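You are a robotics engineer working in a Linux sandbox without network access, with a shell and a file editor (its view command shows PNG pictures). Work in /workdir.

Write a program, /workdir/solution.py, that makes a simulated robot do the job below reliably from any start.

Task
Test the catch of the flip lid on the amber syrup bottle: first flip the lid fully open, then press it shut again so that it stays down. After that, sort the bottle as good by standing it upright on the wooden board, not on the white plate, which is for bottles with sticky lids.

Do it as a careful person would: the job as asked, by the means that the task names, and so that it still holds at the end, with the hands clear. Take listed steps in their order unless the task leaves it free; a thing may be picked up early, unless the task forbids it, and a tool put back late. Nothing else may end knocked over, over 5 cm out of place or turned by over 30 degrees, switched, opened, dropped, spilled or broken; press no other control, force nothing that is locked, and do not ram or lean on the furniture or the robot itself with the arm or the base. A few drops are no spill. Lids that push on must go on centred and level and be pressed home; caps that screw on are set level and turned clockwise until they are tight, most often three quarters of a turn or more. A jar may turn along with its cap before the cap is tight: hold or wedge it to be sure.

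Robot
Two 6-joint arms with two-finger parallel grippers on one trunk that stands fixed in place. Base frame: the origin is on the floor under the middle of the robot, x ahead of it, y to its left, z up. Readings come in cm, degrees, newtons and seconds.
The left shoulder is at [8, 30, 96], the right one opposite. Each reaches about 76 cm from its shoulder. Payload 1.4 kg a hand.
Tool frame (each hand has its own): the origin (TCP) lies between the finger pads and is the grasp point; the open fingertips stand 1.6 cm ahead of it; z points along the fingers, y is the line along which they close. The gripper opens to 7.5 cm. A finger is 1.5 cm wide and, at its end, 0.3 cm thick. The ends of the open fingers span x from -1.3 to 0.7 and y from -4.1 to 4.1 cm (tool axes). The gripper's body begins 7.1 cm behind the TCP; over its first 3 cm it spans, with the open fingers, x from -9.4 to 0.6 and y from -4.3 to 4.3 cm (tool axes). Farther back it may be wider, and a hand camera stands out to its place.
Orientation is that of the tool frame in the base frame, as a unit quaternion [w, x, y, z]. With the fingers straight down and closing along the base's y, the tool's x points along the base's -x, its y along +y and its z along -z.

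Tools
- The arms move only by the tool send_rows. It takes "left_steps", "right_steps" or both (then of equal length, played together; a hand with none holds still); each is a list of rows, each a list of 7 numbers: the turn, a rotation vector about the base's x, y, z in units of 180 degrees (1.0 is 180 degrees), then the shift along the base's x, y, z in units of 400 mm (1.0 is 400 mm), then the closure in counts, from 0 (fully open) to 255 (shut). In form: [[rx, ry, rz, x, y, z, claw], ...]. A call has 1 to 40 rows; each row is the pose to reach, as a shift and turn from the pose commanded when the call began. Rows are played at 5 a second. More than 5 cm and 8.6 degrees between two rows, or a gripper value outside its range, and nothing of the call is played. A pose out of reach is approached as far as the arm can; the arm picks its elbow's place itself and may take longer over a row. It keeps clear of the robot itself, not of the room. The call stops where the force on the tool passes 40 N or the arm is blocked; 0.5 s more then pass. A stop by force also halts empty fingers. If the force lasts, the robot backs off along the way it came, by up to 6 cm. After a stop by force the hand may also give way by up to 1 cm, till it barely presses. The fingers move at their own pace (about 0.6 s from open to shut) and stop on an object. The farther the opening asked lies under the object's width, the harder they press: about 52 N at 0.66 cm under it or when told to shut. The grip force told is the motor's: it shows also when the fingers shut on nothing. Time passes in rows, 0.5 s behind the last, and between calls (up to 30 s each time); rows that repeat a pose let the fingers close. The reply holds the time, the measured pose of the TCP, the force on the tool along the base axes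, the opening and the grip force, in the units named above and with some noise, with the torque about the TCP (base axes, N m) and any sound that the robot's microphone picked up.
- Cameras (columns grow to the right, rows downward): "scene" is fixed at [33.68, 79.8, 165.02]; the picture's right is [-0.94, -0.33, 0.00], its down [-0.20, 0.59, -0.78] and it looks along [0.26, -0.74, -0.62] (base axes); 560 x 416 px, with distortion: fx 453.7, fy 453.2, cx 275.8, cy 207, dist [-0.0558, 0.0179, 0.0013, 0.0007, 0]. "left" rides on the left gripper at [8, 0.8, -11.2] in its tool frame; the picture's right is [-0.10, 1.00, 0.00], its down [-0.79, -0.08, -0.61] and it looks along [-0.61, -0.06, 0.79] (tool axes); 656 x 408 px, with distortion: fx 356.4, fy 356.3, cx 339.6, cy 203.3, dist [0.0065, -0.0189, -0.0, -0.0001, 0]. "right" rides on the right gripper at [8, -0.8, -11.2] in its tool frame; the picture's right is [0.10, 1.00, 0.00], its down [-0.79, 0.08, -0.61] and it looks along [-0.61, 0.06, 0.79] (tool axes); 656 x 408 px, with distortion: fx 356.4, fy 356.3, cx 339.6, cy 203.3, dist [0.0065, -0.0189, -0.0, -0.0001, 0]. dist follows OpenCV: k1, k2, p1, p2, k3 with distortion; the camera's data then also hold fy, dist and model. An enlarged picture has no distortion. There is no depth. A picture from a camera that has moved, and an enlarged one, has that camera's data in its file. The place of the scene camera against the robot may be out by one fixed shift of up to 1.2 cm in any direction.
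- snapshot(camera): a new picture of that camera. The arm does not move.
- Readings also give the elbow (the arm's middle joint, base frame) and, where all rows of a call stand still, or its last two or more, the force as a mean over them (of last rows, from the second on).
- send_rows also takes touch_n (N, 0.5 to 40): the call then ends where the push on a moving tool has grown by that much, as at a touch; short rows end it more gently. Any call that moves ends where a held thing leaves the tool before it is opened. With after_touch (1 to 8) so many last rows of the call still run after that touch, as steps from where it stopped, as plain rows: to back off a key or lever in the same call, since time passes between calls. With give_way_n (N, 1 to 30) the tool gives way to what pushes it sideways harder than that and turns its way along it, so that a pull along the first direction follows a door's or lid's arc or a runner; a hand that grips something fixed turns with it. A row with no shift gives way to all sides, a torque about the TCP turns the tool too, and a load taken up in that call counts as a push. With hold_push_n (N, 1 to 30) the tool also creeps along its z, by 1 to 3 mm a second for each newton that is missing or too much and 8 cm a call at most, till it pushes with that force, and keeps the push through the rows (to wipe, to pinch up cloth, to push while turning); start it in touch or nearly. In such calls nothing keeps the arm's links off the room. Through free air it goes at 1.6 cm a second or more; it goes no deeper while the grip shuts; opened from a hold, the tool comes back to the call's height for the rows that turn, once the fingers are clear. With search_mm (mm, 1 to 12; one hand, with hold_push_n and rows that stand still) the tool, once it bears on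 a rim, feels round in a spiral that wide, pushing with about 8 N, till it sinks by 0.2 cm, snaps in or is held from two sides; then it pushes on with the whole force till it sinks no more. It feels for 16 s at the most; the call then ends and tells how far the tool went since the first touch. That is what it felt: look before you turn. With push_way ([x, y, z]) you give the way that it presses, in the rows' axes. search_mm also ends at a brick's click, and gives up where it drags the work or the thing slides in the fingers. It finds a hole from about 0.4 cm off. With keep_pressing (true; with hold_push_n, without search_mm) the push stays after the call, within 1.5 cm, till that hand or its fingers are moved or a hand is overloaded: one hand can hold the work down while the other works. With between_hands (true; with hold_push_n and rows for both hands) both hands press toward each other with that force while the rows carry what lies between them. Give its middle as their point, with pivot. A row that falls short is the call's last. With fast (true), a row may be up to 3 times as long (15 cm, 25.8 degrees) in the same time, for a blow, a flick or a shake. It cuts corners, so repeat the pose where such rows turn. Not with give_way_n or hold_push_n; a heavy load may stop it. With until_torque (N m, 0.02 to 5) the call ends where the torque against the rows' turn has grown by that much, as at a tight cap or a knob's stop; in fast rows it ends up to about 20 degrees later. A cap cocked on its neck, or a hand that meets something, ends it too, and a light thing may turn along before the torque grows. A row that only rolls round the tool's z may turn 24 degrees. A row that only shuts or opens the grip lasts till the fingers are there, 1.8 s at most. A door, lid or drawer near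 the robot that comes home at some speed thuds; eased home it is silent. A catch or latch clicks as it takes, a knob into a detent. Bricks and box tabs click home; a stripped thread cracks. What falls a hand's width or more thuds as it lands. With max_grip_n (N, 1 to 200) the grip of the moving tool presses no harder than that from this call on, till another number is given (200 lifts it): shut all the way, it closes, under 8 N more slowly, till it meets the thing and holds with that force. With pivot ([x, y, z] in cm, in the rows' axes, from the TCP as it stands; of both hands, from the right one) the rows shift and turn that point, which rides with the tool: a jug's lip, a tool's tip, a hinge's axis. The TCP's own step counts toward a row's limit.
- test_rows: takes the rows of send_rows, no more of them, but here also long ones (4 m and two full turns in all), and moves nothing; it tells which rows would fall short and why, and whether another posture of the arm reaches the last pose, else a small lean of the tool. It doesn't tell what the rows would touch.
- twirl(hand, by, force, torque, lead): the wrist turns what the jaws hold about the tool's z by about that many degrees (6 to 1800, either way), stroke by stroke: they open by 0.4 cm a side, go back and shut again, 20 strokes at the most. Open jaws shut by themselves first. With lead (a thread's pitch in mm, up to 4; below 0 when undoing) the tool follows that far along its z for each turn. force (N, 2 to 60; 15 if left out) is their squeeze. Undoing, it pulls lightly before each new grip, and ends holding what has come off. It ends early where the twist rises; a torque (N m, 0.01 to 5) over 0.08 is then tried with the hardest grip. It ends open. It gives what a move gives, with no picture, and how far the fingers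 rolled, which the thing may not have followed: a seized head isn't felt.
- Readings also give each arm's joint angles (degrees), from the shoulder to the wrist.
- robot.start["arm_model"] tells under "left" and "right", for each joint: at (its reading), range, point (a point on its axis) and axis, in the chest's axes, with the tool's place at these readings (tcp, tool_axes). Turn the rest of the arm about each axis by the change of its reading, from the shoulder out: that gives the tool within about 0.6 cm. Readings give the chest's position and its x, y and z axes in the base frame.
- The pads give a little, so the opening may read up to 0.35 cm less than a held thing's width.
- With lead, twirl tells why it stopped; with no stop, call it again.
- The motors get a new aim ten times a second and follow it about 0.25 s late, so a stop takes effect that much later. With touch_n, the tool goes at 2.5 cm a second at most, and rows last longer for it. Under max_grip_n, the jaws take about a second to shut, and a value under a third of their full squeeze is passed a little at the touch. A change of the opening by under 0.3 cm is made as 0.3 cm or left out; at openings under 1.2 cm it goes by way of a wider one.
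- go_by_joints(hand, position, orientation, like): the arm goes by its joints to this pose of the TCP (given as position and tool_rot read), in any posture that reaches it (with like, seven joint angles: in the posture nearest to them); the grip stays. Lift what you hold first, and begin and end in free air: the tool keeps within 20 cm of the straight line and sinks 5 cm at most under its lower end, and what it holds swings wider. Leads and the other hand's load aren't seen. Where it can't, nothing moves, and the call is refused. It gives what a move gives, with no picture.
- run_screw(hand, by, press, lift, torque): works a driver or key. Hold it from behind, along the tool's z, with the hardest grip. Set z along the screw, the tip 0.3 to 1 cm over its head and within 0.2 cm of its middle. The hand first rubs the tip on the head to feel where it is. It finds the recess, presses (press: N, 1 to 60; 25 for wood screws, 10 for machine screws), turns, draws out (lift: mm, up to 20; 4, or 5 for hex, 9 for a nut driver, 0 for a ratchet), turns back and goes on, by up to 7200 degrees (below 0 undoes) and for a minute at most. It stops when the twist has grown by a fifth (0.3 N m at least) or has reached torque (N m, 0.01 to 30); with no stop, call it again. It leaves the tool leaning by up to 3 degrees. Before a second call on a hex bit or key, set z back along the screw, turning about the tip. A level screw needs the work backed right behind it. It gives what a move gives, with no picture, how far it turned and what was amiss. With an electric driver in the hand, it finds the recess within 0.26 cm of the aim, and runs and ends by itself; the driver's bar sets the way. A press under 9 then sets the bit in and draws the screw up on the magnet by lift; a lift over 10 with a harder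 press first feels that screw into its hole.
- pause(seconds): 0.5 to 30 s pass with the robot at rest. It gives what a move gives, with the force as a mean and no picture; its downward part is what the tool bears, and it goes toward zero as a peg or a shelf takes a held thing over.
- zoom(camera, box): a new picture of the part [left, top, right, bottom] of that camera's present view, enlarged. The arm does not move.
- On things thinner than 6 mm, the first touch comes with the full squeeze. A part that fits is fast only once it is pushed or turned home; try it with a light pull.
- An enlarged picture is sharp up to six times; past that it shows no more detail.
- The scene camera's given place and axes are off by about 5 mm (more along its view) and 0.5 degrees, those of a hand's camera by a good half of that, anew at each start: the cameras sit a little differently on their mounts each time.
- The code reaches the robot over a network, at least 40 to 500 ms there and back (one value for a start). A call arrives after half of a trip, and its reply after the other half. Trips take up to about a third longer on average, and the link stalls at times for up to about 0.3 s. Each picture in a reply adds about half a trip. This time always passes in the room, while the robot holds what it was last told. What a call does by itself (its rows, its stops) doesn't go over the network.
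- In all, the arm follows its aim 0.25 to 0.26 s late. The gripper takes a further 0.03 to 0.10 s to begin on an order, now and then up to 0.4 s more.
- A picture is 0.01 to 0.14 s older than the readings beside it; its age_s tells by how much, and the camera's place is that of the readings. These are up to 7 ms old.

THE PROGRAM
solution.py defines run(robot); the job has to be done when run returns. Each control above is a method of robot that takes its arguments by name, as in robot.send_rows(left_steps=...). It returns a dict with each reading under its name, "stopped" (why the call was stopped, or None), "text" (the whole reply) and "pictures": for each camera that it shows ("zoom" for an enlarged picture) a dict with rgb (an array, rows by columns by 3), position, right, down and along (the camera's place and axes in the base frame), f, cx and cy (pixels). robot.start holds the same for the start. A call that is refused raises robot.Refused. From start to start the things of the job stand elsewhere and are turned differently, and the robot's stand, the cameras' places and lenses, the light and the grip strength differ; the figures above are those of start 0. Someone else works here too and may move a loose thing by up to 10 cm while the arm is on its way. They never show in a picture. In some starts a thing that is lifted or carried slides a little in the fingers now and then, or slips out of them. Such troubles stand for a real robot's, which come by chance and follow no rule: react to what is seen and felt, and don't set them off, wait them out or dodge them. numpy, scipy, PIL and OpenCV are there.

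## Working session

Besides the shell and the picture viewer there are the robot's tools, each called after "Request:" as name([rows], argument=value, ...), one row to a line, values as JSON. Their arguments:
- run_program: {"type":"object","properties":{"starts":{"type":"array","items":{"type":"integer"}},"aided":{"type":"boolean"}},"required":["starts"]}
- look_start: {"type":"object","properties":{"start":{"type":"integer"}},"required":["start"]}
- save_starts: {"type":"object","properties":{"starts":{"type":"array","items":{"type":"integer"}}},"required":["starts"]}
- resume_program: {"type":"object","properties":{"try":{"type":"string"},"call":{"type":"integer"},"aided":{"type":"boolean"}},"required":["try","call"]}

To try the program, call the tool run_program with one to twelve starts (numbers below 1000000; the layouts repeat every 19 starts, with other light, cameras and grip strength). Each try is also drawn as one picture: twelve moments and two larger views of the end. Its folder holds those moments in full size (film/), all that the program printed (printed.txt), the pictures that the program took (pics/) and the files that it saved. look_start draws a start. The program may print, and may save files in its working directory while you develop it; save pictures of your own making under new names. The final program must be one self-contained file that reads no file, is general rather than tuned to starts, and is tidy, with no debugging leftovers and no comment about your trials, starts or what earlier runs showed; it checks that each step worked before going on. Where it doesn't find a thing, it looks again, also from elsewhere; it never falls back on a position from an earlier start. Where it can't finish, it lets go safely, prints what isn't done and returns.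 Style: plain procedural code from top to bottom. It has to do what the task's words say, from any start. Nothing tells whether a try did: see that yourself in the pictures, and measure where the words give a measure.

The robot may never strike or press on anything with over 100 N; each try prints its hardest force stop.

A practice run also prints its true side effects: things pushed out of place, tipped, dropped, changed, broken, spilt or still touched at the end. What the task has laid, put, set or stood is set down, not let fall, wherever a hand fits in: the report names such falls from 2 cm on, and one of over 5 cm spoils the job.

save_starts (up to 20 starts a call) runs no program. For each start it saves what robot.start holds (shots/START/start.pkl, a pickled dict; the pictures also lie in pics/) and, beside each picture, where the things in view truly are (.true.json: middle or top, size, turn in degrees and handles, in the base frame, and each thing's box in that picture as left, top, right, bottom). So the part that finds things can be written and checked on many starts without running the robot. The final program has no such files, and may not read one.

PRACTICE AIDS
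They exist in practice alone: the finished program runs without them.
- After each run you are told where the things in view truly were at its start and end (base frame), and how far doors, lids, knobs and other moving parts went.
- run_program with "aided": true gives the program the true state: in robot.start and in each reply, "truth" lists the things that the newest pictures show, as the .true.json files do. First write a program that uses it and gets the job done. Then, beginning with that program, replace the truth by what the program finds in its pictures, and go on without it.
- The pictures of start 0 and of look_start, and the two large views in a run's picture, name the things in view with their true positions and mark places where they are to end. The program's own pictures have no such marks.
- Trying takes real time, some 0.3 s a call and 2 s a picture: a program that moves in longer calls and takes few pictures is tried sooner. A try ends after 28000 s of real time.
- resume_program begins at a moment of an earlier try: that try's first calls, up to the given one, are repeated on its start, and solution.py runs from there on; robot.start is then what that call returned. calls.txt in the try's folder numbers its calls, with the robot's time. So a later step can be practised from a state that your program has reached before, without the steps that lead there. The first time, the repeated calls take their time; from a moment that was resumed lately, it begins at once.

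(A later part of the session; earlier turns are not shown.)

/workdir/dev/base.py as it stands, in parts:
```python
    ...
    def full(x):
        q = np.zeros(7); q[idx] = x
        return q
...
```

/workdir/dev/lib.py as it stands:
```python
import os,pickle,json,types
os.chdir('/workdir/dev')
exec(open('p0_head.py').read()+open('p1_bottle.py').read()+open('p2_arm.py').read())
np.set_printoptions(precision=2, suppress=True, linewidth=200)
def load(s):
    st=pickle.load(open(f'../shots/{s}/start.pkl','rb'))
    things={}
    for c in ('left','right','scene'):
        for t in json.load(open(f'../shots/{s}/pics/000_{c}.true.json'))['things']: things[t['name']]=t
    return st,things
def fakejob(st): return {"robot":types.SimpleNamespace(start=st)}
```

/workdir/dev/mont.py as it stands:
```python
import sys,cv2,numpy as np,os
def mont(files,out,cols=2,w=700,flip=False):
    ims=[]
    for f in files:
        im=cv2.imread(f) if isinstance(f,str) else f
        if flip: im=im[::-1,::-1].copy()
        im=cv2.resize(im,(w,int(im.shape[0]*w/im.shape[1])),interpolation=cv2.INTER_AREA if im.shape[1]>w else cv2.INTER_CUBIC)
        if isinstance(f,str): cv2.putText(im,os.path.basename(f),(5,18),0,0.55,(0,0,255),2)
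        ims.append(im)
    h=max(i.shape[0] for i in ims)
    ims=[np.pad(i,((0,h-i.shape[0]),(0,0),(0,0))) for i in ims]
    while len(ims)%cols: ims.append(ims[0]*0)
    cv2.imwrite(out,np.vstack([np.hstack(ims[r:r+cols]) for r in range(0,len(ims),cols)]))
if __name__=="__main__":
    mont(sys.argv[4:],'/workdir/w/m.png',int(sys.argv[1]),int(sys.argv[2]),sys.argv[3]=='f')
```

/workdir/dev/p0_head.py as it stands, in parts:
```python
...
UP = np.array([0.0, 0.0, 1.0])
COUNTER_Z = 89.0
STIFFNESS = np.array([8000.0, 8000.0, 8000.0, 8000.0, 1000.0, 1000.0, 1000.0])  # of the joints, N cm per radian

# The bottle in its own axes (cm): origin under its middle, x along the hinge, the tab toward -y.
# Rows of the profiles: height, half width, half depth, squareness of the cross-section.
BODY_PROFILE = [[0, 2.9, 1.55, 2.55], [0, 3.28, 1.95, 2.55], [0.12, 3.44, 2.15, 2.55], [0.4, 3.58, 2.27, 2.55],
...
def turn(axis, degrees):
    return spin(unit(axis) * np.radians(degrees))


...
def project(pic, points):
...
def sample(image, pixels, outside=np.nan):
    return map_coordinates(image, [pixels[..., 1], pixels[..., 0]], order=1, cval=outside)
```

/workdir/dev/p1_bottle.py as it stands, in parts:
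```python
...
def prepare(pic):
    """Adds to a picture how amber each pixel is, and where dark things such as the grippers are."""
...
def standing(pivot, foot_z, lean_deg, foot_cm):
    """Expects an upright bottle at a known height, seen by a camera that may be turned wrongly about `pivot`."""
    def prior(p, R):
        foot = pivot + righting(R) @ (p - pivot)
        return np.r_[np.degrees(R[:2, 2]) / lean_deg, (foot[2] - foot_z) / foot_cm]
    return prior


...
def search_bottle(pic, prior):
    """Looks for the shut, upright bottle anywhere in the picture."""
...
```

View /workdir/w/m.png

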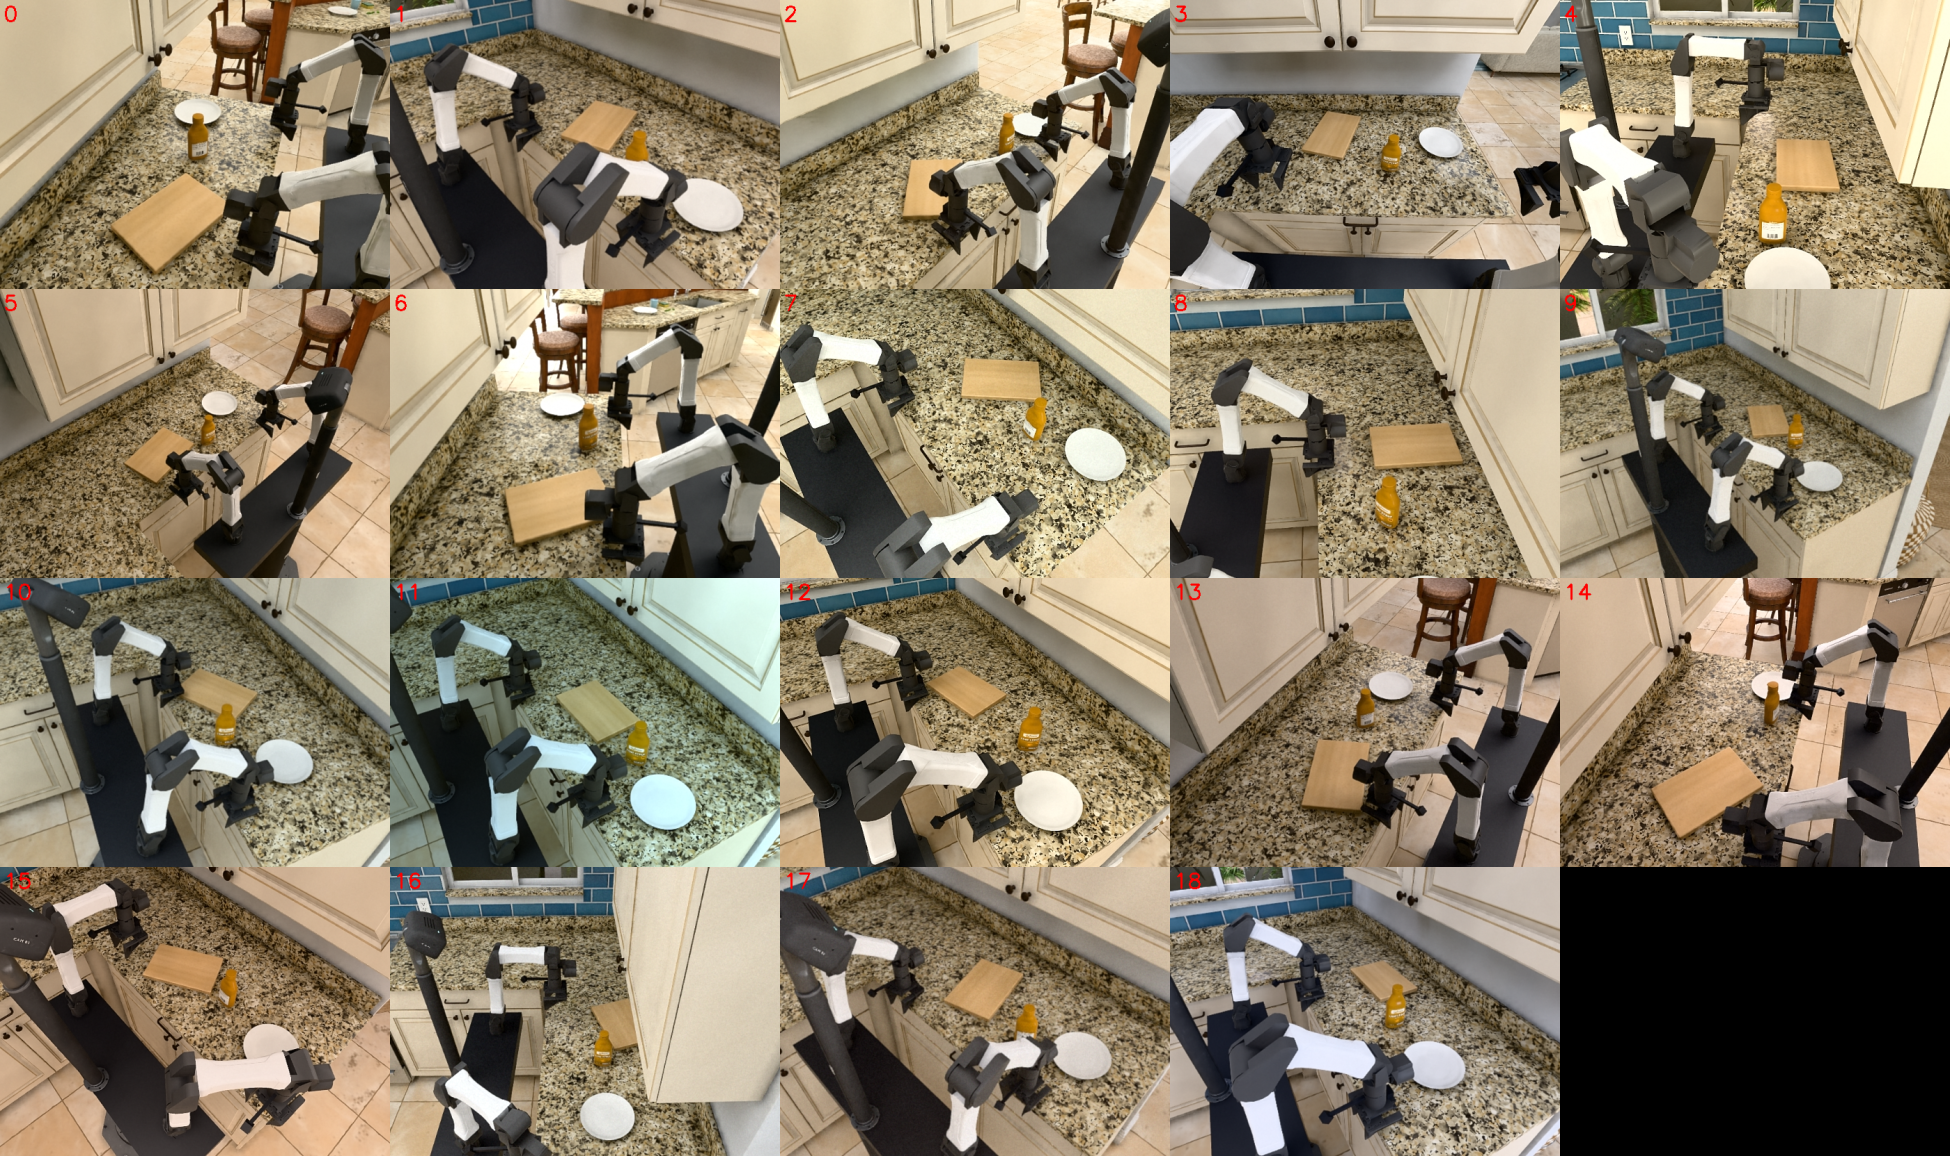

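```bash
cd /workdir/dev; cat > p1b_flat.py <<'EOF'

# ---------------------------------------------------------------- seeing the board and the plate

CELL = 0.5
GRID = np.stack(np.meshgrid(np.arange(15, 105, CELL), np.arange(-70, 70, CELL), indexing="ij"), -1)


def top_view(pic, z):
    """The picture laid onto the level plane at height z: where it shows speckled counter, wood and white china."""
    points = np.dstack([GRID, np.full(GRID.shape[:2], z)])
    pixels = project(pic, points)
    colour = np.dstack([sample(pic["rgb"][..., i].astype(np.float32), pixels) for i in range(3)])
    seen = np.isfinite(colour[..., 0]) & ((points - pic["position"]) @ pic["along"] > 5)
    colour = np.log(np.nan_to_num(colour) + 10)
    fine = cv2.GaussianBlur(colour[..., 1], (0, 0), 0.5) - cv2.medianBlur(colour[..., 1], 5)
    rough = cv2.medianBlur(cv2.blur(np.abs(fine), (3, 3)), 5)
    counter = seen & (rough > 0.04)
    if counter.sum() < 200:
        return None
    colour = cv2.medianBlur(colour, 3) - np.median(colour[counter], axis=0)
    return colour, rough, seen, counter
EOF
cat > b1.py <<'EOF'
exec(open('/workdir/dev/lib.py').read()+open('/workdir/dev/p1b_flat.py').read())
from mont import mont
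ims=[]
for s in range(19):
    st,T=load(s); pic=st['pictures']['scene']
    c,rough,seen,counter=top_view(pic,90.1)
    b=T['cutting board']; d=(GRID-b['centre'][:2])@turn(UP,b['yaw'])[:2,:2]
    inb=(np.abs(d[...,0])<12)&(np.abs(d[...,1])<7)&seen
    f=lambda m:(np.median(np.stack([c[...,1],c[...,0]-c[...,1],c[...,2]-c[...,1],rough*10],-1)[m],0) if m.any() else None)
    inp=(np.linalg.norm(GRID-T['side plate']['centre'][:2],axis=-1)<7)&seen if 'side plate' in T else inb&False
    print(s,f(inb),f(inp),np.percentile(rough[counter],[10,50]))
    im=np.dstack([np.clip(rough*2500,0,255),np.clip((c[...,0]-c[...,2])*400,0,255),np.clip((c[...,0]-c[...,1])*1000,0,255)])*seen[...,None]
    ims.append(np.ascontiguousarray(im[::-1,::-1].astype(np.uint8)))
mont(ims,'../w/m.png',5,390)
EOF
python3 b1.py
```

```text
0 [ 0.33  0.09 -0.09  0.05] [ 0.64 -0.1   0.24  0.03] [0.05 0.09]
1 [ 0.38  0.09 -0.1   0.05] [ 0.72 -0.11  0.24  0.02] [0.05 0.08]
2 [ 0.22  0.08 -0.08  0.28] [ 0.59 -0.11  0.25  0.02] [0.05 0.09]
3 [ 0.27  0.09 -0.11  0.05] [ 0.69 -0.11  0.25  0.02] [0.05 0.1 ]
4 [ 0.27  0.09 -0.1   0.05] [ 0.51 -0.09  0.22  0.02] [0.06 0.11]
5 [ 0.31  0.09 -0.08  0.06] [ 0.71 -0.11  0.29  0.02] [0.05 0.09]
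6 [ 0.37  0.08 -0.06  0.05] [ 0.7  -0.1   0.29  0.01] [0.05 0.08]
7 [ 0.28  0.09 -0.1   0.07] None [0.06 0.12]
8 [ 0.2   0.09 -0.11  0.06] None [0.06 0.11]
9 [ 0.34  0.09 -0.09  0.06] [ 0.71 -0.11  0.28  0.04] [0.05 0.07]
10 [ 0.35  0.09 -0.09  0.05] [ 0.65 -0.1   0.25  0.03] [0.05 0.08]
11 [ 0.37  0.09 -0.07  0.05] [ 0.77 -0.11  0.26  0.01] [0.05 0.09]
12 [ 0.34  0.09 -0.08  0.06] [ 0.73 -0.11  0.29  0.02] [0.06 0.11]
13 [ 0.31  0.09 -0.09  0.06] [ 0.7  -0.11  0.24  0.03] [0.05 0.1 ]
14 [ 0.3   0.09 -0.1   0.05] [ 0.65 -0.1   0.21  0.2 ] [0.06 0.1 ]
15 [ 0.36  0.09 -0.09  0.06] [ 0.67 -0.11  0.27  0.03] [0.06 0.11]
16 [ 0.17  0.1  -0.12  0.09] [ 0.58 -0.1   0.23  0.04] [0.06 0.1 ]
17 [ 0.39  0.08 -0.09  0.08] [ 0.66 -0.11  0.26  0.05] [0.05 0.09]
18 [ 0.3   0.09 -0.1   0.05] [ 0.68 -0.11  0.23  0.02] [0.05 0.09]
```

View /workdir/w/m.png

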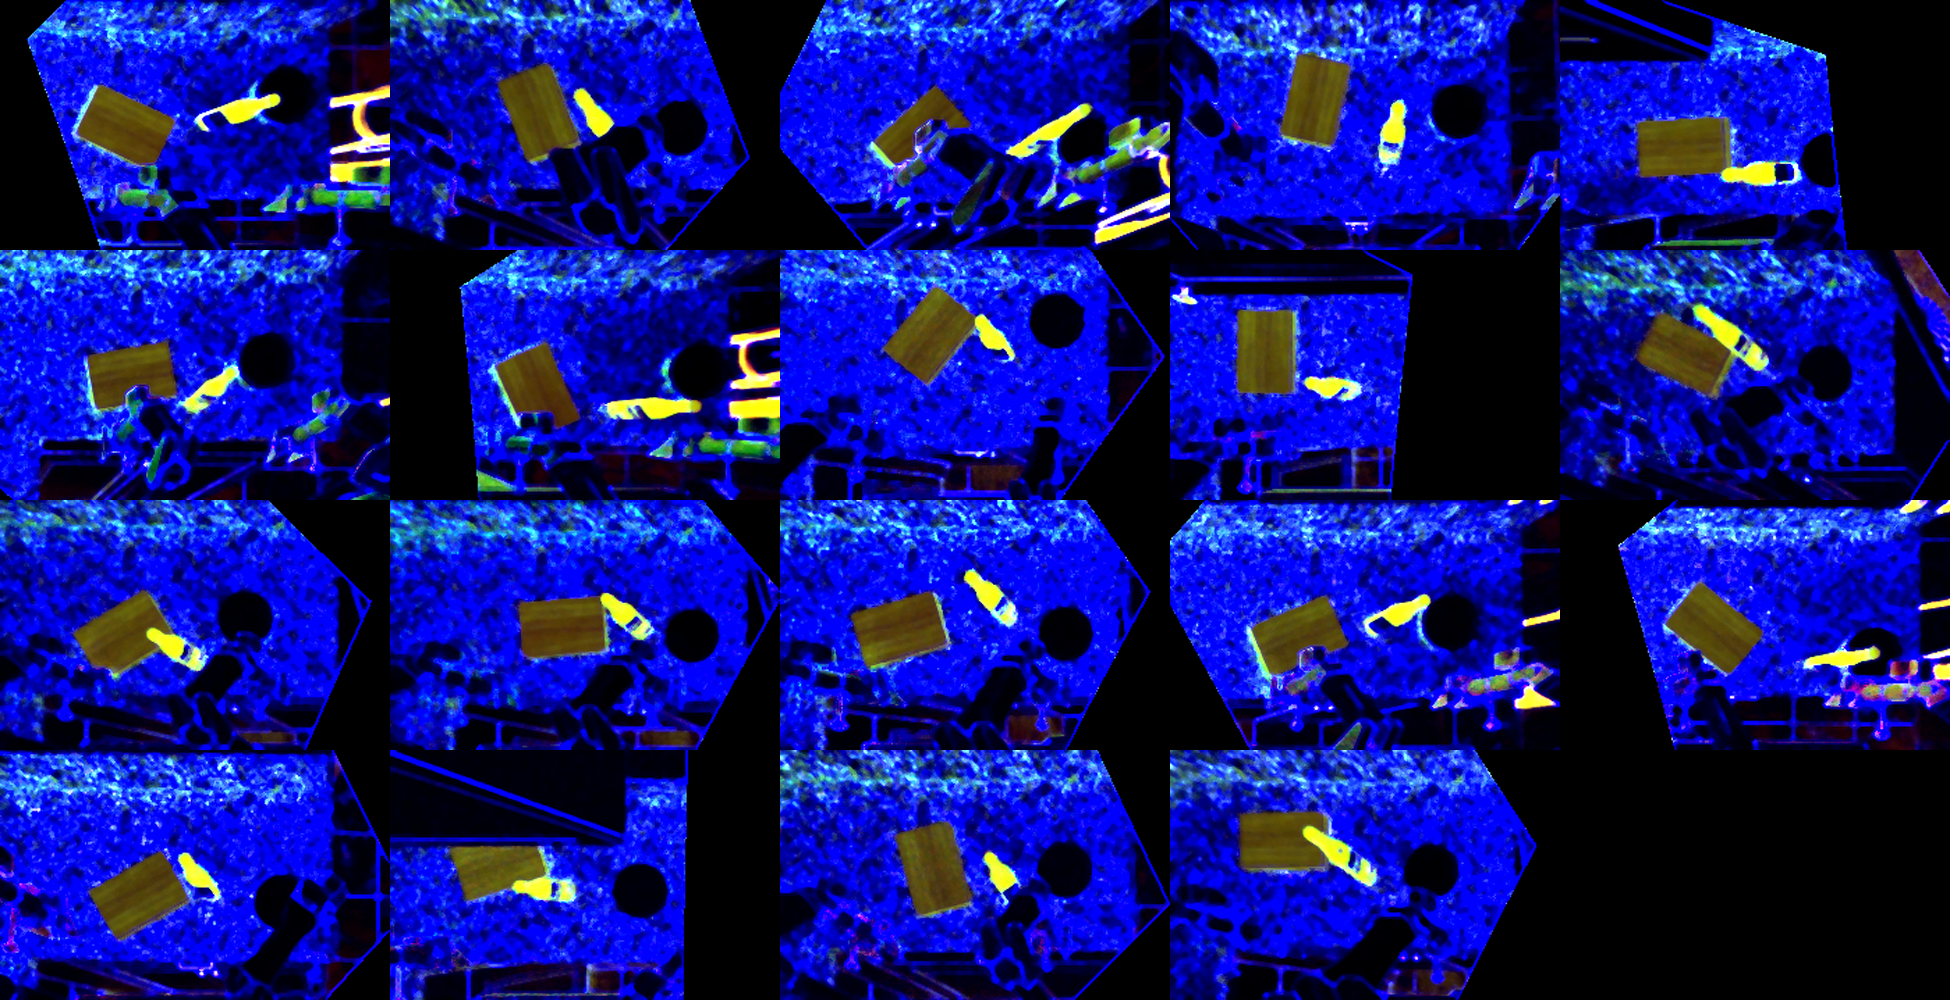

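```bash
cd /workdir/dev; cat > p1b_flat.py <<'EOF'

# ---------------------------------------------------------------- seeing the counter, the board and the plate

def top_view(pic):
    """The picture laid out on GRID: where it shows the speckled counter, the wood and the white china."""
    points = np.dstack([GRID, np.full(GRID.shape[:2], COUNTER_Z + BOARD_HEIGHT / 2)])
    colour = np.dstack([sample(pic["rgb"][..., i].astype(np.float32), project(pic, points)) for i in range(3)])
    seen = np.isfinite(colour[..., 0]) & ((points - pic["position"]) @ pic["along"] > 5)
    colour = np.log(np.nan_to_num(colour) + 10)
    fine = cv2.GaussianBlur(colour[..., 1], (0, 0), 0.5) - cv2.medianBlur(colour[..., 1], 5)
    rough = cv2.medianBlur(cv2.blur(np.abs(fine), (3, 3)), 5)
    speckled, smooth = seen & (rough > 0.04), seen & (rough < 0.03)
    if speckled.any():
        colour = cv2.medianBlur(colour, 3) - np.median(colour[speckled], axis=0)
    light, red, blue = colour[..., 1], colour[..., 0] - colour[..., 1], colour[..., 2] - colour[..., 1]
    plain = (np.abs(cv2.blur(light, (7, 7))) < 0.45) & (np.abs(cv2.blur(blue, (5, 5))) < 0.15)
    return {"counter": speckled & plain,
            "board": smooth & (np.abs(red - 0.1) < 0.055) & (np.abs(blue + 0.11) < 0.1) & (np.abs(light - 0.2) < 0.55),
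            "plate": smooth & (red < -0.05) & (blue > 0.14) & (light > 0.3)}


def outside(flat, xy):
    """How far points lie outside the board's or the plate's outline; below zero within it."""
    d = np.abs((xy - flat["xy"]) @ turn(UP, flat["yaw"])[:2, :2])
    if flat["name"] == "plate":
        return np.linalg.norm(d, axis=-1) - PLATE_RADIUS
    d = d - BOARD_HALVES
    return np.linalg.norm(np.maximum(d, 0), axis=-1) + np.minimum(d.max(-1), 0)


def find_flat(view, name):
    """The best place for the board's or the plate's outline in a top view, or None if too little of it shows."""
    thing, counter = view[name].astype(np.float32), view["counter"].astype(np.float32)
    line = np.arange(-22, 22.1, CELL)
    patch = np.stack(np.meshgrid(line, line, indexing="ij"), -1)
    best = None
    for yaw in range(0, 180 if name == "board" else 1, 4):
        gap = outside({"name": name, "xy": np.zeros(2), "yaw": yaw}, patch)
        inner, ring = (gap < 0).astype(np.float32), ((gap > 0.5) & (gap < 3.5)).astype(np.float32)
        match = cv2.filter2D(thing - counter, -1, inner - 0.6 * ring, borderType=cv2.BORDER_CONSTANT)
        at = np.unravel_index(np.argmax(match), match.shape)
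        if best is None or match[at] > best["match"]:
            best = {"name": name, "xy": GRID[at], "yaw": yaw, "match": match[at]}
    gap = outside(best, GRID)
    best["shown"] = thing[gap < 0].sum() / inner.sum()
    framed = counter[(gap > 0.5) & (gap < 3.5)].sum() / ring.sum()
    return best if best["shown"] > 0.25 and framed > 0.25 and counter[gap < -1.5].mean() < 0.12 else None


def front_edge(view):
    """The x at which the counter begins."""
    share = view["counter"][:, np.abs(GRID[0, :, 1]) < 30].mean(1)
    return GRID[np.argmax(cv2.blur(share, (1, 5)).ravel() > 0.45 * np.percentile(share, 85)), 0, 0]
EOF
python3 - <<'EOF'
s=open('p0_head.py').read()
s=s.replace("COUNTER_Z = 89.0\n",'''COUNTER_Z = 89.0
BOARD_HALVES, BOARD_HEIGHT, PLATE_RADIUS = np.array([15.0, 10.0]), 2.2, 10.0
CELL = 0.5
GRID = np.stack(np.meshgrid(np.arange(15, 105, CELL), np.arange(-70, 70, CELL), indexing="ij"), -1)
''')
open('p0_head.py','w').write(s)
s=open('lib.py').read().replace("open('p1_bottle.py').read()+","open('p1_bottle.py').read()+open('p1b_flat.py').read()+")
open('lib.py','w').write(s)
EOF
cat > b2.py <<'EOF'
exec(open('/workdir/dev/lib.py').read())
import time
for s in range(19):
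    st,T=load(s); t=time.time(); v=top_view(st['pictures']['scene']); out=[s]
    for n,tn in (('board','cutting board'),('plate','side plate')):
        f=find_flat(v,n)
        if f and tn in T: out.append((f['xy']-T[tn]['centre'][:2], round((f['yaw']-T[tn]['yaw']+90)%180-90), round(float(f['shown']),2)))
        else: out.append(f and f['xy'])
    print(*out,front_edge(v),T['dish cabinet drawer']['handles'][0][0]+1.4,round(time.time()-t,2))
EOF
python3 b2.py
```

```text
0 (array([-0.1, -1.1]), 0, 0.96) (array([ 0.5, -5. ]), 0, 0.86) 34.0 35.0 0.27
1 (array([1.4, 0.1]), -1, 0.98) (array([ 1.9, -0.5]), 0, 0.85) 15.0 40.0 0.26
2 (array([ 1.4, -0.7]), 4, 0.53) (array([5.6, 1. ]), 0, 0.63) 15.0 35.0 0.25
3 (array([-0.2,  0.6]), 1, 0.93) (array([ 1.9, -0.5]), 0, 0.96) 23.0 30.0 0.22
4 (array([-1.4,  4.5]), -1, 0.97) (array([-1.1,  2. ]), 0, 0.57) 27.5 30.0 0.17
5 (array([-0.2, -2.3]), -1, 0.85) (array([ 0. , -3.4]), 0, 0.95) 37.0 40.0 0.17
6 (array([ 0.4, -0.6]), 0, 0.79) (array([ 1.5, -3.5]), 0, 0.99) 35.0 35.0 0.17
7 (array([0.9, 0.2]), -1, 0.97) [ 79.  -29.5] 17.0 35.0 0.17
8 (array([-0.2,  0.4]), -3, 0.94) (array([-33. ,  89.7]), 0, 0.42) 33.0 35.0 0.18
9 (array([-0.5, -0.8]), 0, 0.96) (array([ 0.5, -0.4]), 0, 0.88) 24.5 35.0 0.19
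10 (array([2.1, 2.6]), 2, 0.89) (array([2.5, 2.7]), 0, 0.84) 29.5 35.0 0.18
11 (array([ 0.4, -0.1]), 1, 0.96) (array([0.7, 0.5]), 0, 0.91) 34.0 35.0 0.19
12 (array([1.4, 2.5]), -3, 0.97) (array([1.5, 1. ]), 0, 0.91) 31.0 35.0 0.33
13 (array([-0.2, -0.9]), 4, 0.84) (array([ 1. , -2.8]), 0, 0.98) 34.5 35.0 0.33
14 (array([ 1., -2.]), 0, 0.95) (array([ 1.2, -4.5]), 0, 0.59) 34.5 35.0 0.27
15 (array([2.1, 3.9]), 0, 0.97) (array([1.8, 2.5]), 0, 0.82) 27.0 30.0 0.33
16 (array([-1.3,  1.4]), 0, 0.77) (array([-1. ,  0.9]), 0, 0.94) 26.5 30.0 0.27
17 (array([0.9, 2.2]), 1, 0.98) (array([1.5, 1.7]), 0, 0.92) 27.5 35.0 0.33
18 (array([ 1. , -0.9]), -4, 0.9) (array([ 1. , -0.9]), 0, 0.86) 33.0 35.0 0.31
```

```bash
cd /workdir/dev; python3 - <<'EOF'
s=open('p1b_flat.py').read()
s=s.replace("COUNTER_Z + BOARD_HEIGHT / 2)","COUNTER_Z + 0.65 * BOARD_HEIGHT)")
open('p1b_flat.py','w').write(s)
EOF
cat > b3.py <<'EOF'
exec(open('/workdir/dev/lib.py').read())
import time
for s in range(19):
    st,T=load(s); t=time.time(); pic=prepare(st['pictures']['scene']); v=top_view(pic); out=[s]
    fit=search_bottle(pic,standing(pic['position'],COUNTER_Z,0.7,2.0))
    c=pic['position']; foot=c+(fit['p']-c)*(COUNTER_Z-c[2])/(fit['p'][2]-c[2])
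    e=foot[:2]-T['cane syrup bottle']['centre'][:2]; out+= [fit['p']-[*T['cane syrup bottle']['centre'][:2],89],e,round(fit['score'],2),round(fit['edges'],2),'|']
    for n,tn in (('board','cutting board'),('plate','side plate')):
        f=find_flat(v,n)
        if f and tn in T: out.append(f['xy']-T[tn]['centre'][:2]-e)
    print(*out,round(time.time()-t,2))
EOF
python3 b3.py
```

```text
0 [-0.53 -0.87  0.64] [-0.3  -1.58] 0.78 0.7 | [0.2  0.98] [ 0.8  -2.92] 1.05
1 [ 1.44  0.25 -0.84] [ 0.73 -0.26] 0.51 0.4 | [ 0.17 -0.14] [ 1.17 -0.24] 0.67
2 [0.92 0.07 0.  ] [0.92 0.07] 0.67 0.68 | [-0.02 -0.27] [4.18 1.93] 1.0
3 [ 0.42  0.11 -0.42] [0.11 0.17] 0.79 0.71 | [-0.81  0.43] [ 1.29 -0.67] 0.81
4 [-1.05  0.95  0.74] [-1.08  1.7 ] 0.88 0.74 | [-0.32  1.8 ] [-0.02 -0.2 ] 1.29
5 [-0.45 -2.22 -0.41] [-0.7  -1.95] 0.82 0.66 | [0.5  0.15] [ 0.2  -1.45] 1.07
6 [ 0.3  -0.21  0.38] [ 0.33 -0.69] 0.72 0.68 | [0.07 0.09] [ 0.67 -2.31] 1.1
7 [ 0.25 -0.81  0.96] [ 0.79 -0.44] 0.87 0.72 | [0.11 0.14] 0.72
8 [-0.11  0.17 -0.26] [-0.15 -0.01] 0.84 0.7 | [-0.05 -0.09] [-34.85  90.21] 0.78
9 [ 0.56  0.58 -1.7 ] [-0.97 -1.22] 0.81 0.73 | [-0.03 -0.08] [0.97 0.82] 0.47
10 [ 2.18  2.72 -0.95] [1.73 1.97] 0.77 0.69 | [0.37 0.63] [0.27 0.23] 0.63
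11 [ 0.59  0.44 -0.97] [ 0.05 -0.17] 0.68 0.72 | [0.35 0.07] [0.15 0.17] 0.67
12 [0.59 0.48 0.81] [1.1  0.99] 0.86 0.74 | [0.3  1.01] [0.4  0.01] 1.14
13 [ 0.23 -0.94 -0.42] [ 0.03 -0.56] 0.8 0.63 | [-0.23  0.16] [ 0.97 -1.74] 1.12
14 [ 0.25 -0.97  1.03] [ 0.43 -2.  ] 0.69 0.71 | [0.57 0.5 ] [ 0.77 -2.5 ] 0.95
15 [1.06 2.54 0.55] [1.38 2.77] 0.89 0.7 | [0.22 0.63] [-0.08 -0.27] 1.09
16 [-0.92  0.11  0.19] [-0.9   0.28] 0.8 0.72 | [-0.4   0.62] [-0.1   0.12] 0.71
17 [ 1.5   2.36 -1.26] [0.63 1.79] 0.71 0.59 | [0.27 0.41] [ 0.87 -0.09] 0.71
18 [ 0.72 -1.37 -0.31] [ 0.51 -1.66] 0.77 0.73 | [-0.01  0.26] [0.49 0.76] 0.81
```

```bash
cd /workdir/dev; python3 - <<'EOF'
s=open('p1b_flat.py').read()
s=s.replace('''    return {"counter": speckled & plain,''','''    return {"counter": cv2.morphologyEx((speckled & plain).astype(np.uint8), cv2.MORPH_OPEN, np.ones((5, 5), np.uint8)) > 0,''')
s=s.replace('''        at = np.unravel_index(np.argmax(match), match.shape)''','''        at = np.unravel_index(np.argmax(match * (GRID[..., 0] > 38)), match.shape)''')
s=s.replace('''    share = view["counter"][:, np.abs(GRID[0, :, 1]) < 30].mean(1)
    return GRID[np.argmax(cv2.blur(share, (1, 5)).ravel() > 0.45 * np.percentile(share, 85)), 0, 0]''','''    share = view["counter"][:, np.abs(GRID[0, :, 1]) < 30].mean(1)
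    return GRID[np.argmax(cv2.blur(share, (1, 9)).ravel() > 0.3 * np.percentile(share, 85)), 0, 0]''')
open('p1b_flat.py','w').write(s)
EOF
python3 b2.py
```

```text
0 (array([-0.6, -1.1]), 0, 0.95) (array([ 0.5, -4. ]), 0, 0.87) 33.0 35.0 0.27
1 (array([ 0.9, -0.4]), -1, 0.98) (array([ 1.9, -0.5]), 0, 0.82) 15.0 40.0 0.27
2 (array([ 0.9, -0.2]), 0, 0.53) (array([5.1, 1.5]), 0, 0.63) 33.5 35.0 0.27
3 (array([-0.2,  0.6]), 1, 0.92) (array([ 1.4, -0.5]), 0, 0.95) 15.0 30.0 0.26
4 (array([-1.4,  3.5]), -1, 0.96) (array([-1.1,  1.5]), 0, 0.55) 26.5 30.0 0.26
5 (array([-0.7, -1.8]), -1, 0.83) (array([-0.5, -2.9]), 0, 0.95) 36.5 40.0 0.27
6 (array([ 0.4, -0.6]), 0, 0.8) None 34.5 35.0 0.27
7 (array([ 0.9, -0.3]), -1, 0.96) [ 79.  -29.5] 29.5 35.0 0.27
8 (array([-0.2, -0.1]), -3, 0.92) None 32.0 35.0 0.27
9 (array([-1. , -1.3]), 0, 0.95) (array([ 0. , -0.4]), 0, 0.87) 30.5 35.0 0.27
10 (array([2.1, 2.6]), -2, 0.89) (array([2. , 2.2]), 0, 0.83) 29.0 35.0 0.27
11 (array([ 0.4, -0.1]), 1, 0.96) (array([0.2, 0. ]), 0, 0.91) 31.5 35.0 0.27
12 (array([1.4, 2. ]), -3, 0.97) (array([1.5, 1. ]), 0, 0.9) 33.0 35.0 0.26
13 (array([-0.2, -0.4]), 4, 0.83) (array([ 1. , -2.3]), 0, 0.97) 33.0 35.0 0.27
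14 (array([ 1. , -1.5]), 0, 0.93) (array([ 1.2, -4.5]), 0, 0.58) 33.5 35.0 0.27
15 (array([1.6, 3.4]), 0, 0.96) (array([1.3, 2.5]), 0, 0.83) 24.5 30.0 0.27
16 (array([-1.3,  0.9]), 0, 0.76) (array([-1. ,  0.4]), 0, 0.93) 26.0 30.0 0.26
17 (array([0.9, 2.2]), 1, 0.98) (array([1.5, 1.7]), 0, 0.91) 31.5 35.0 0.27
18 (array([ 0.5, -1.4]), 0, 0.9) (array([ 1. , -0.9]), 0, 0.85) 31.5 35.0 0.27
```

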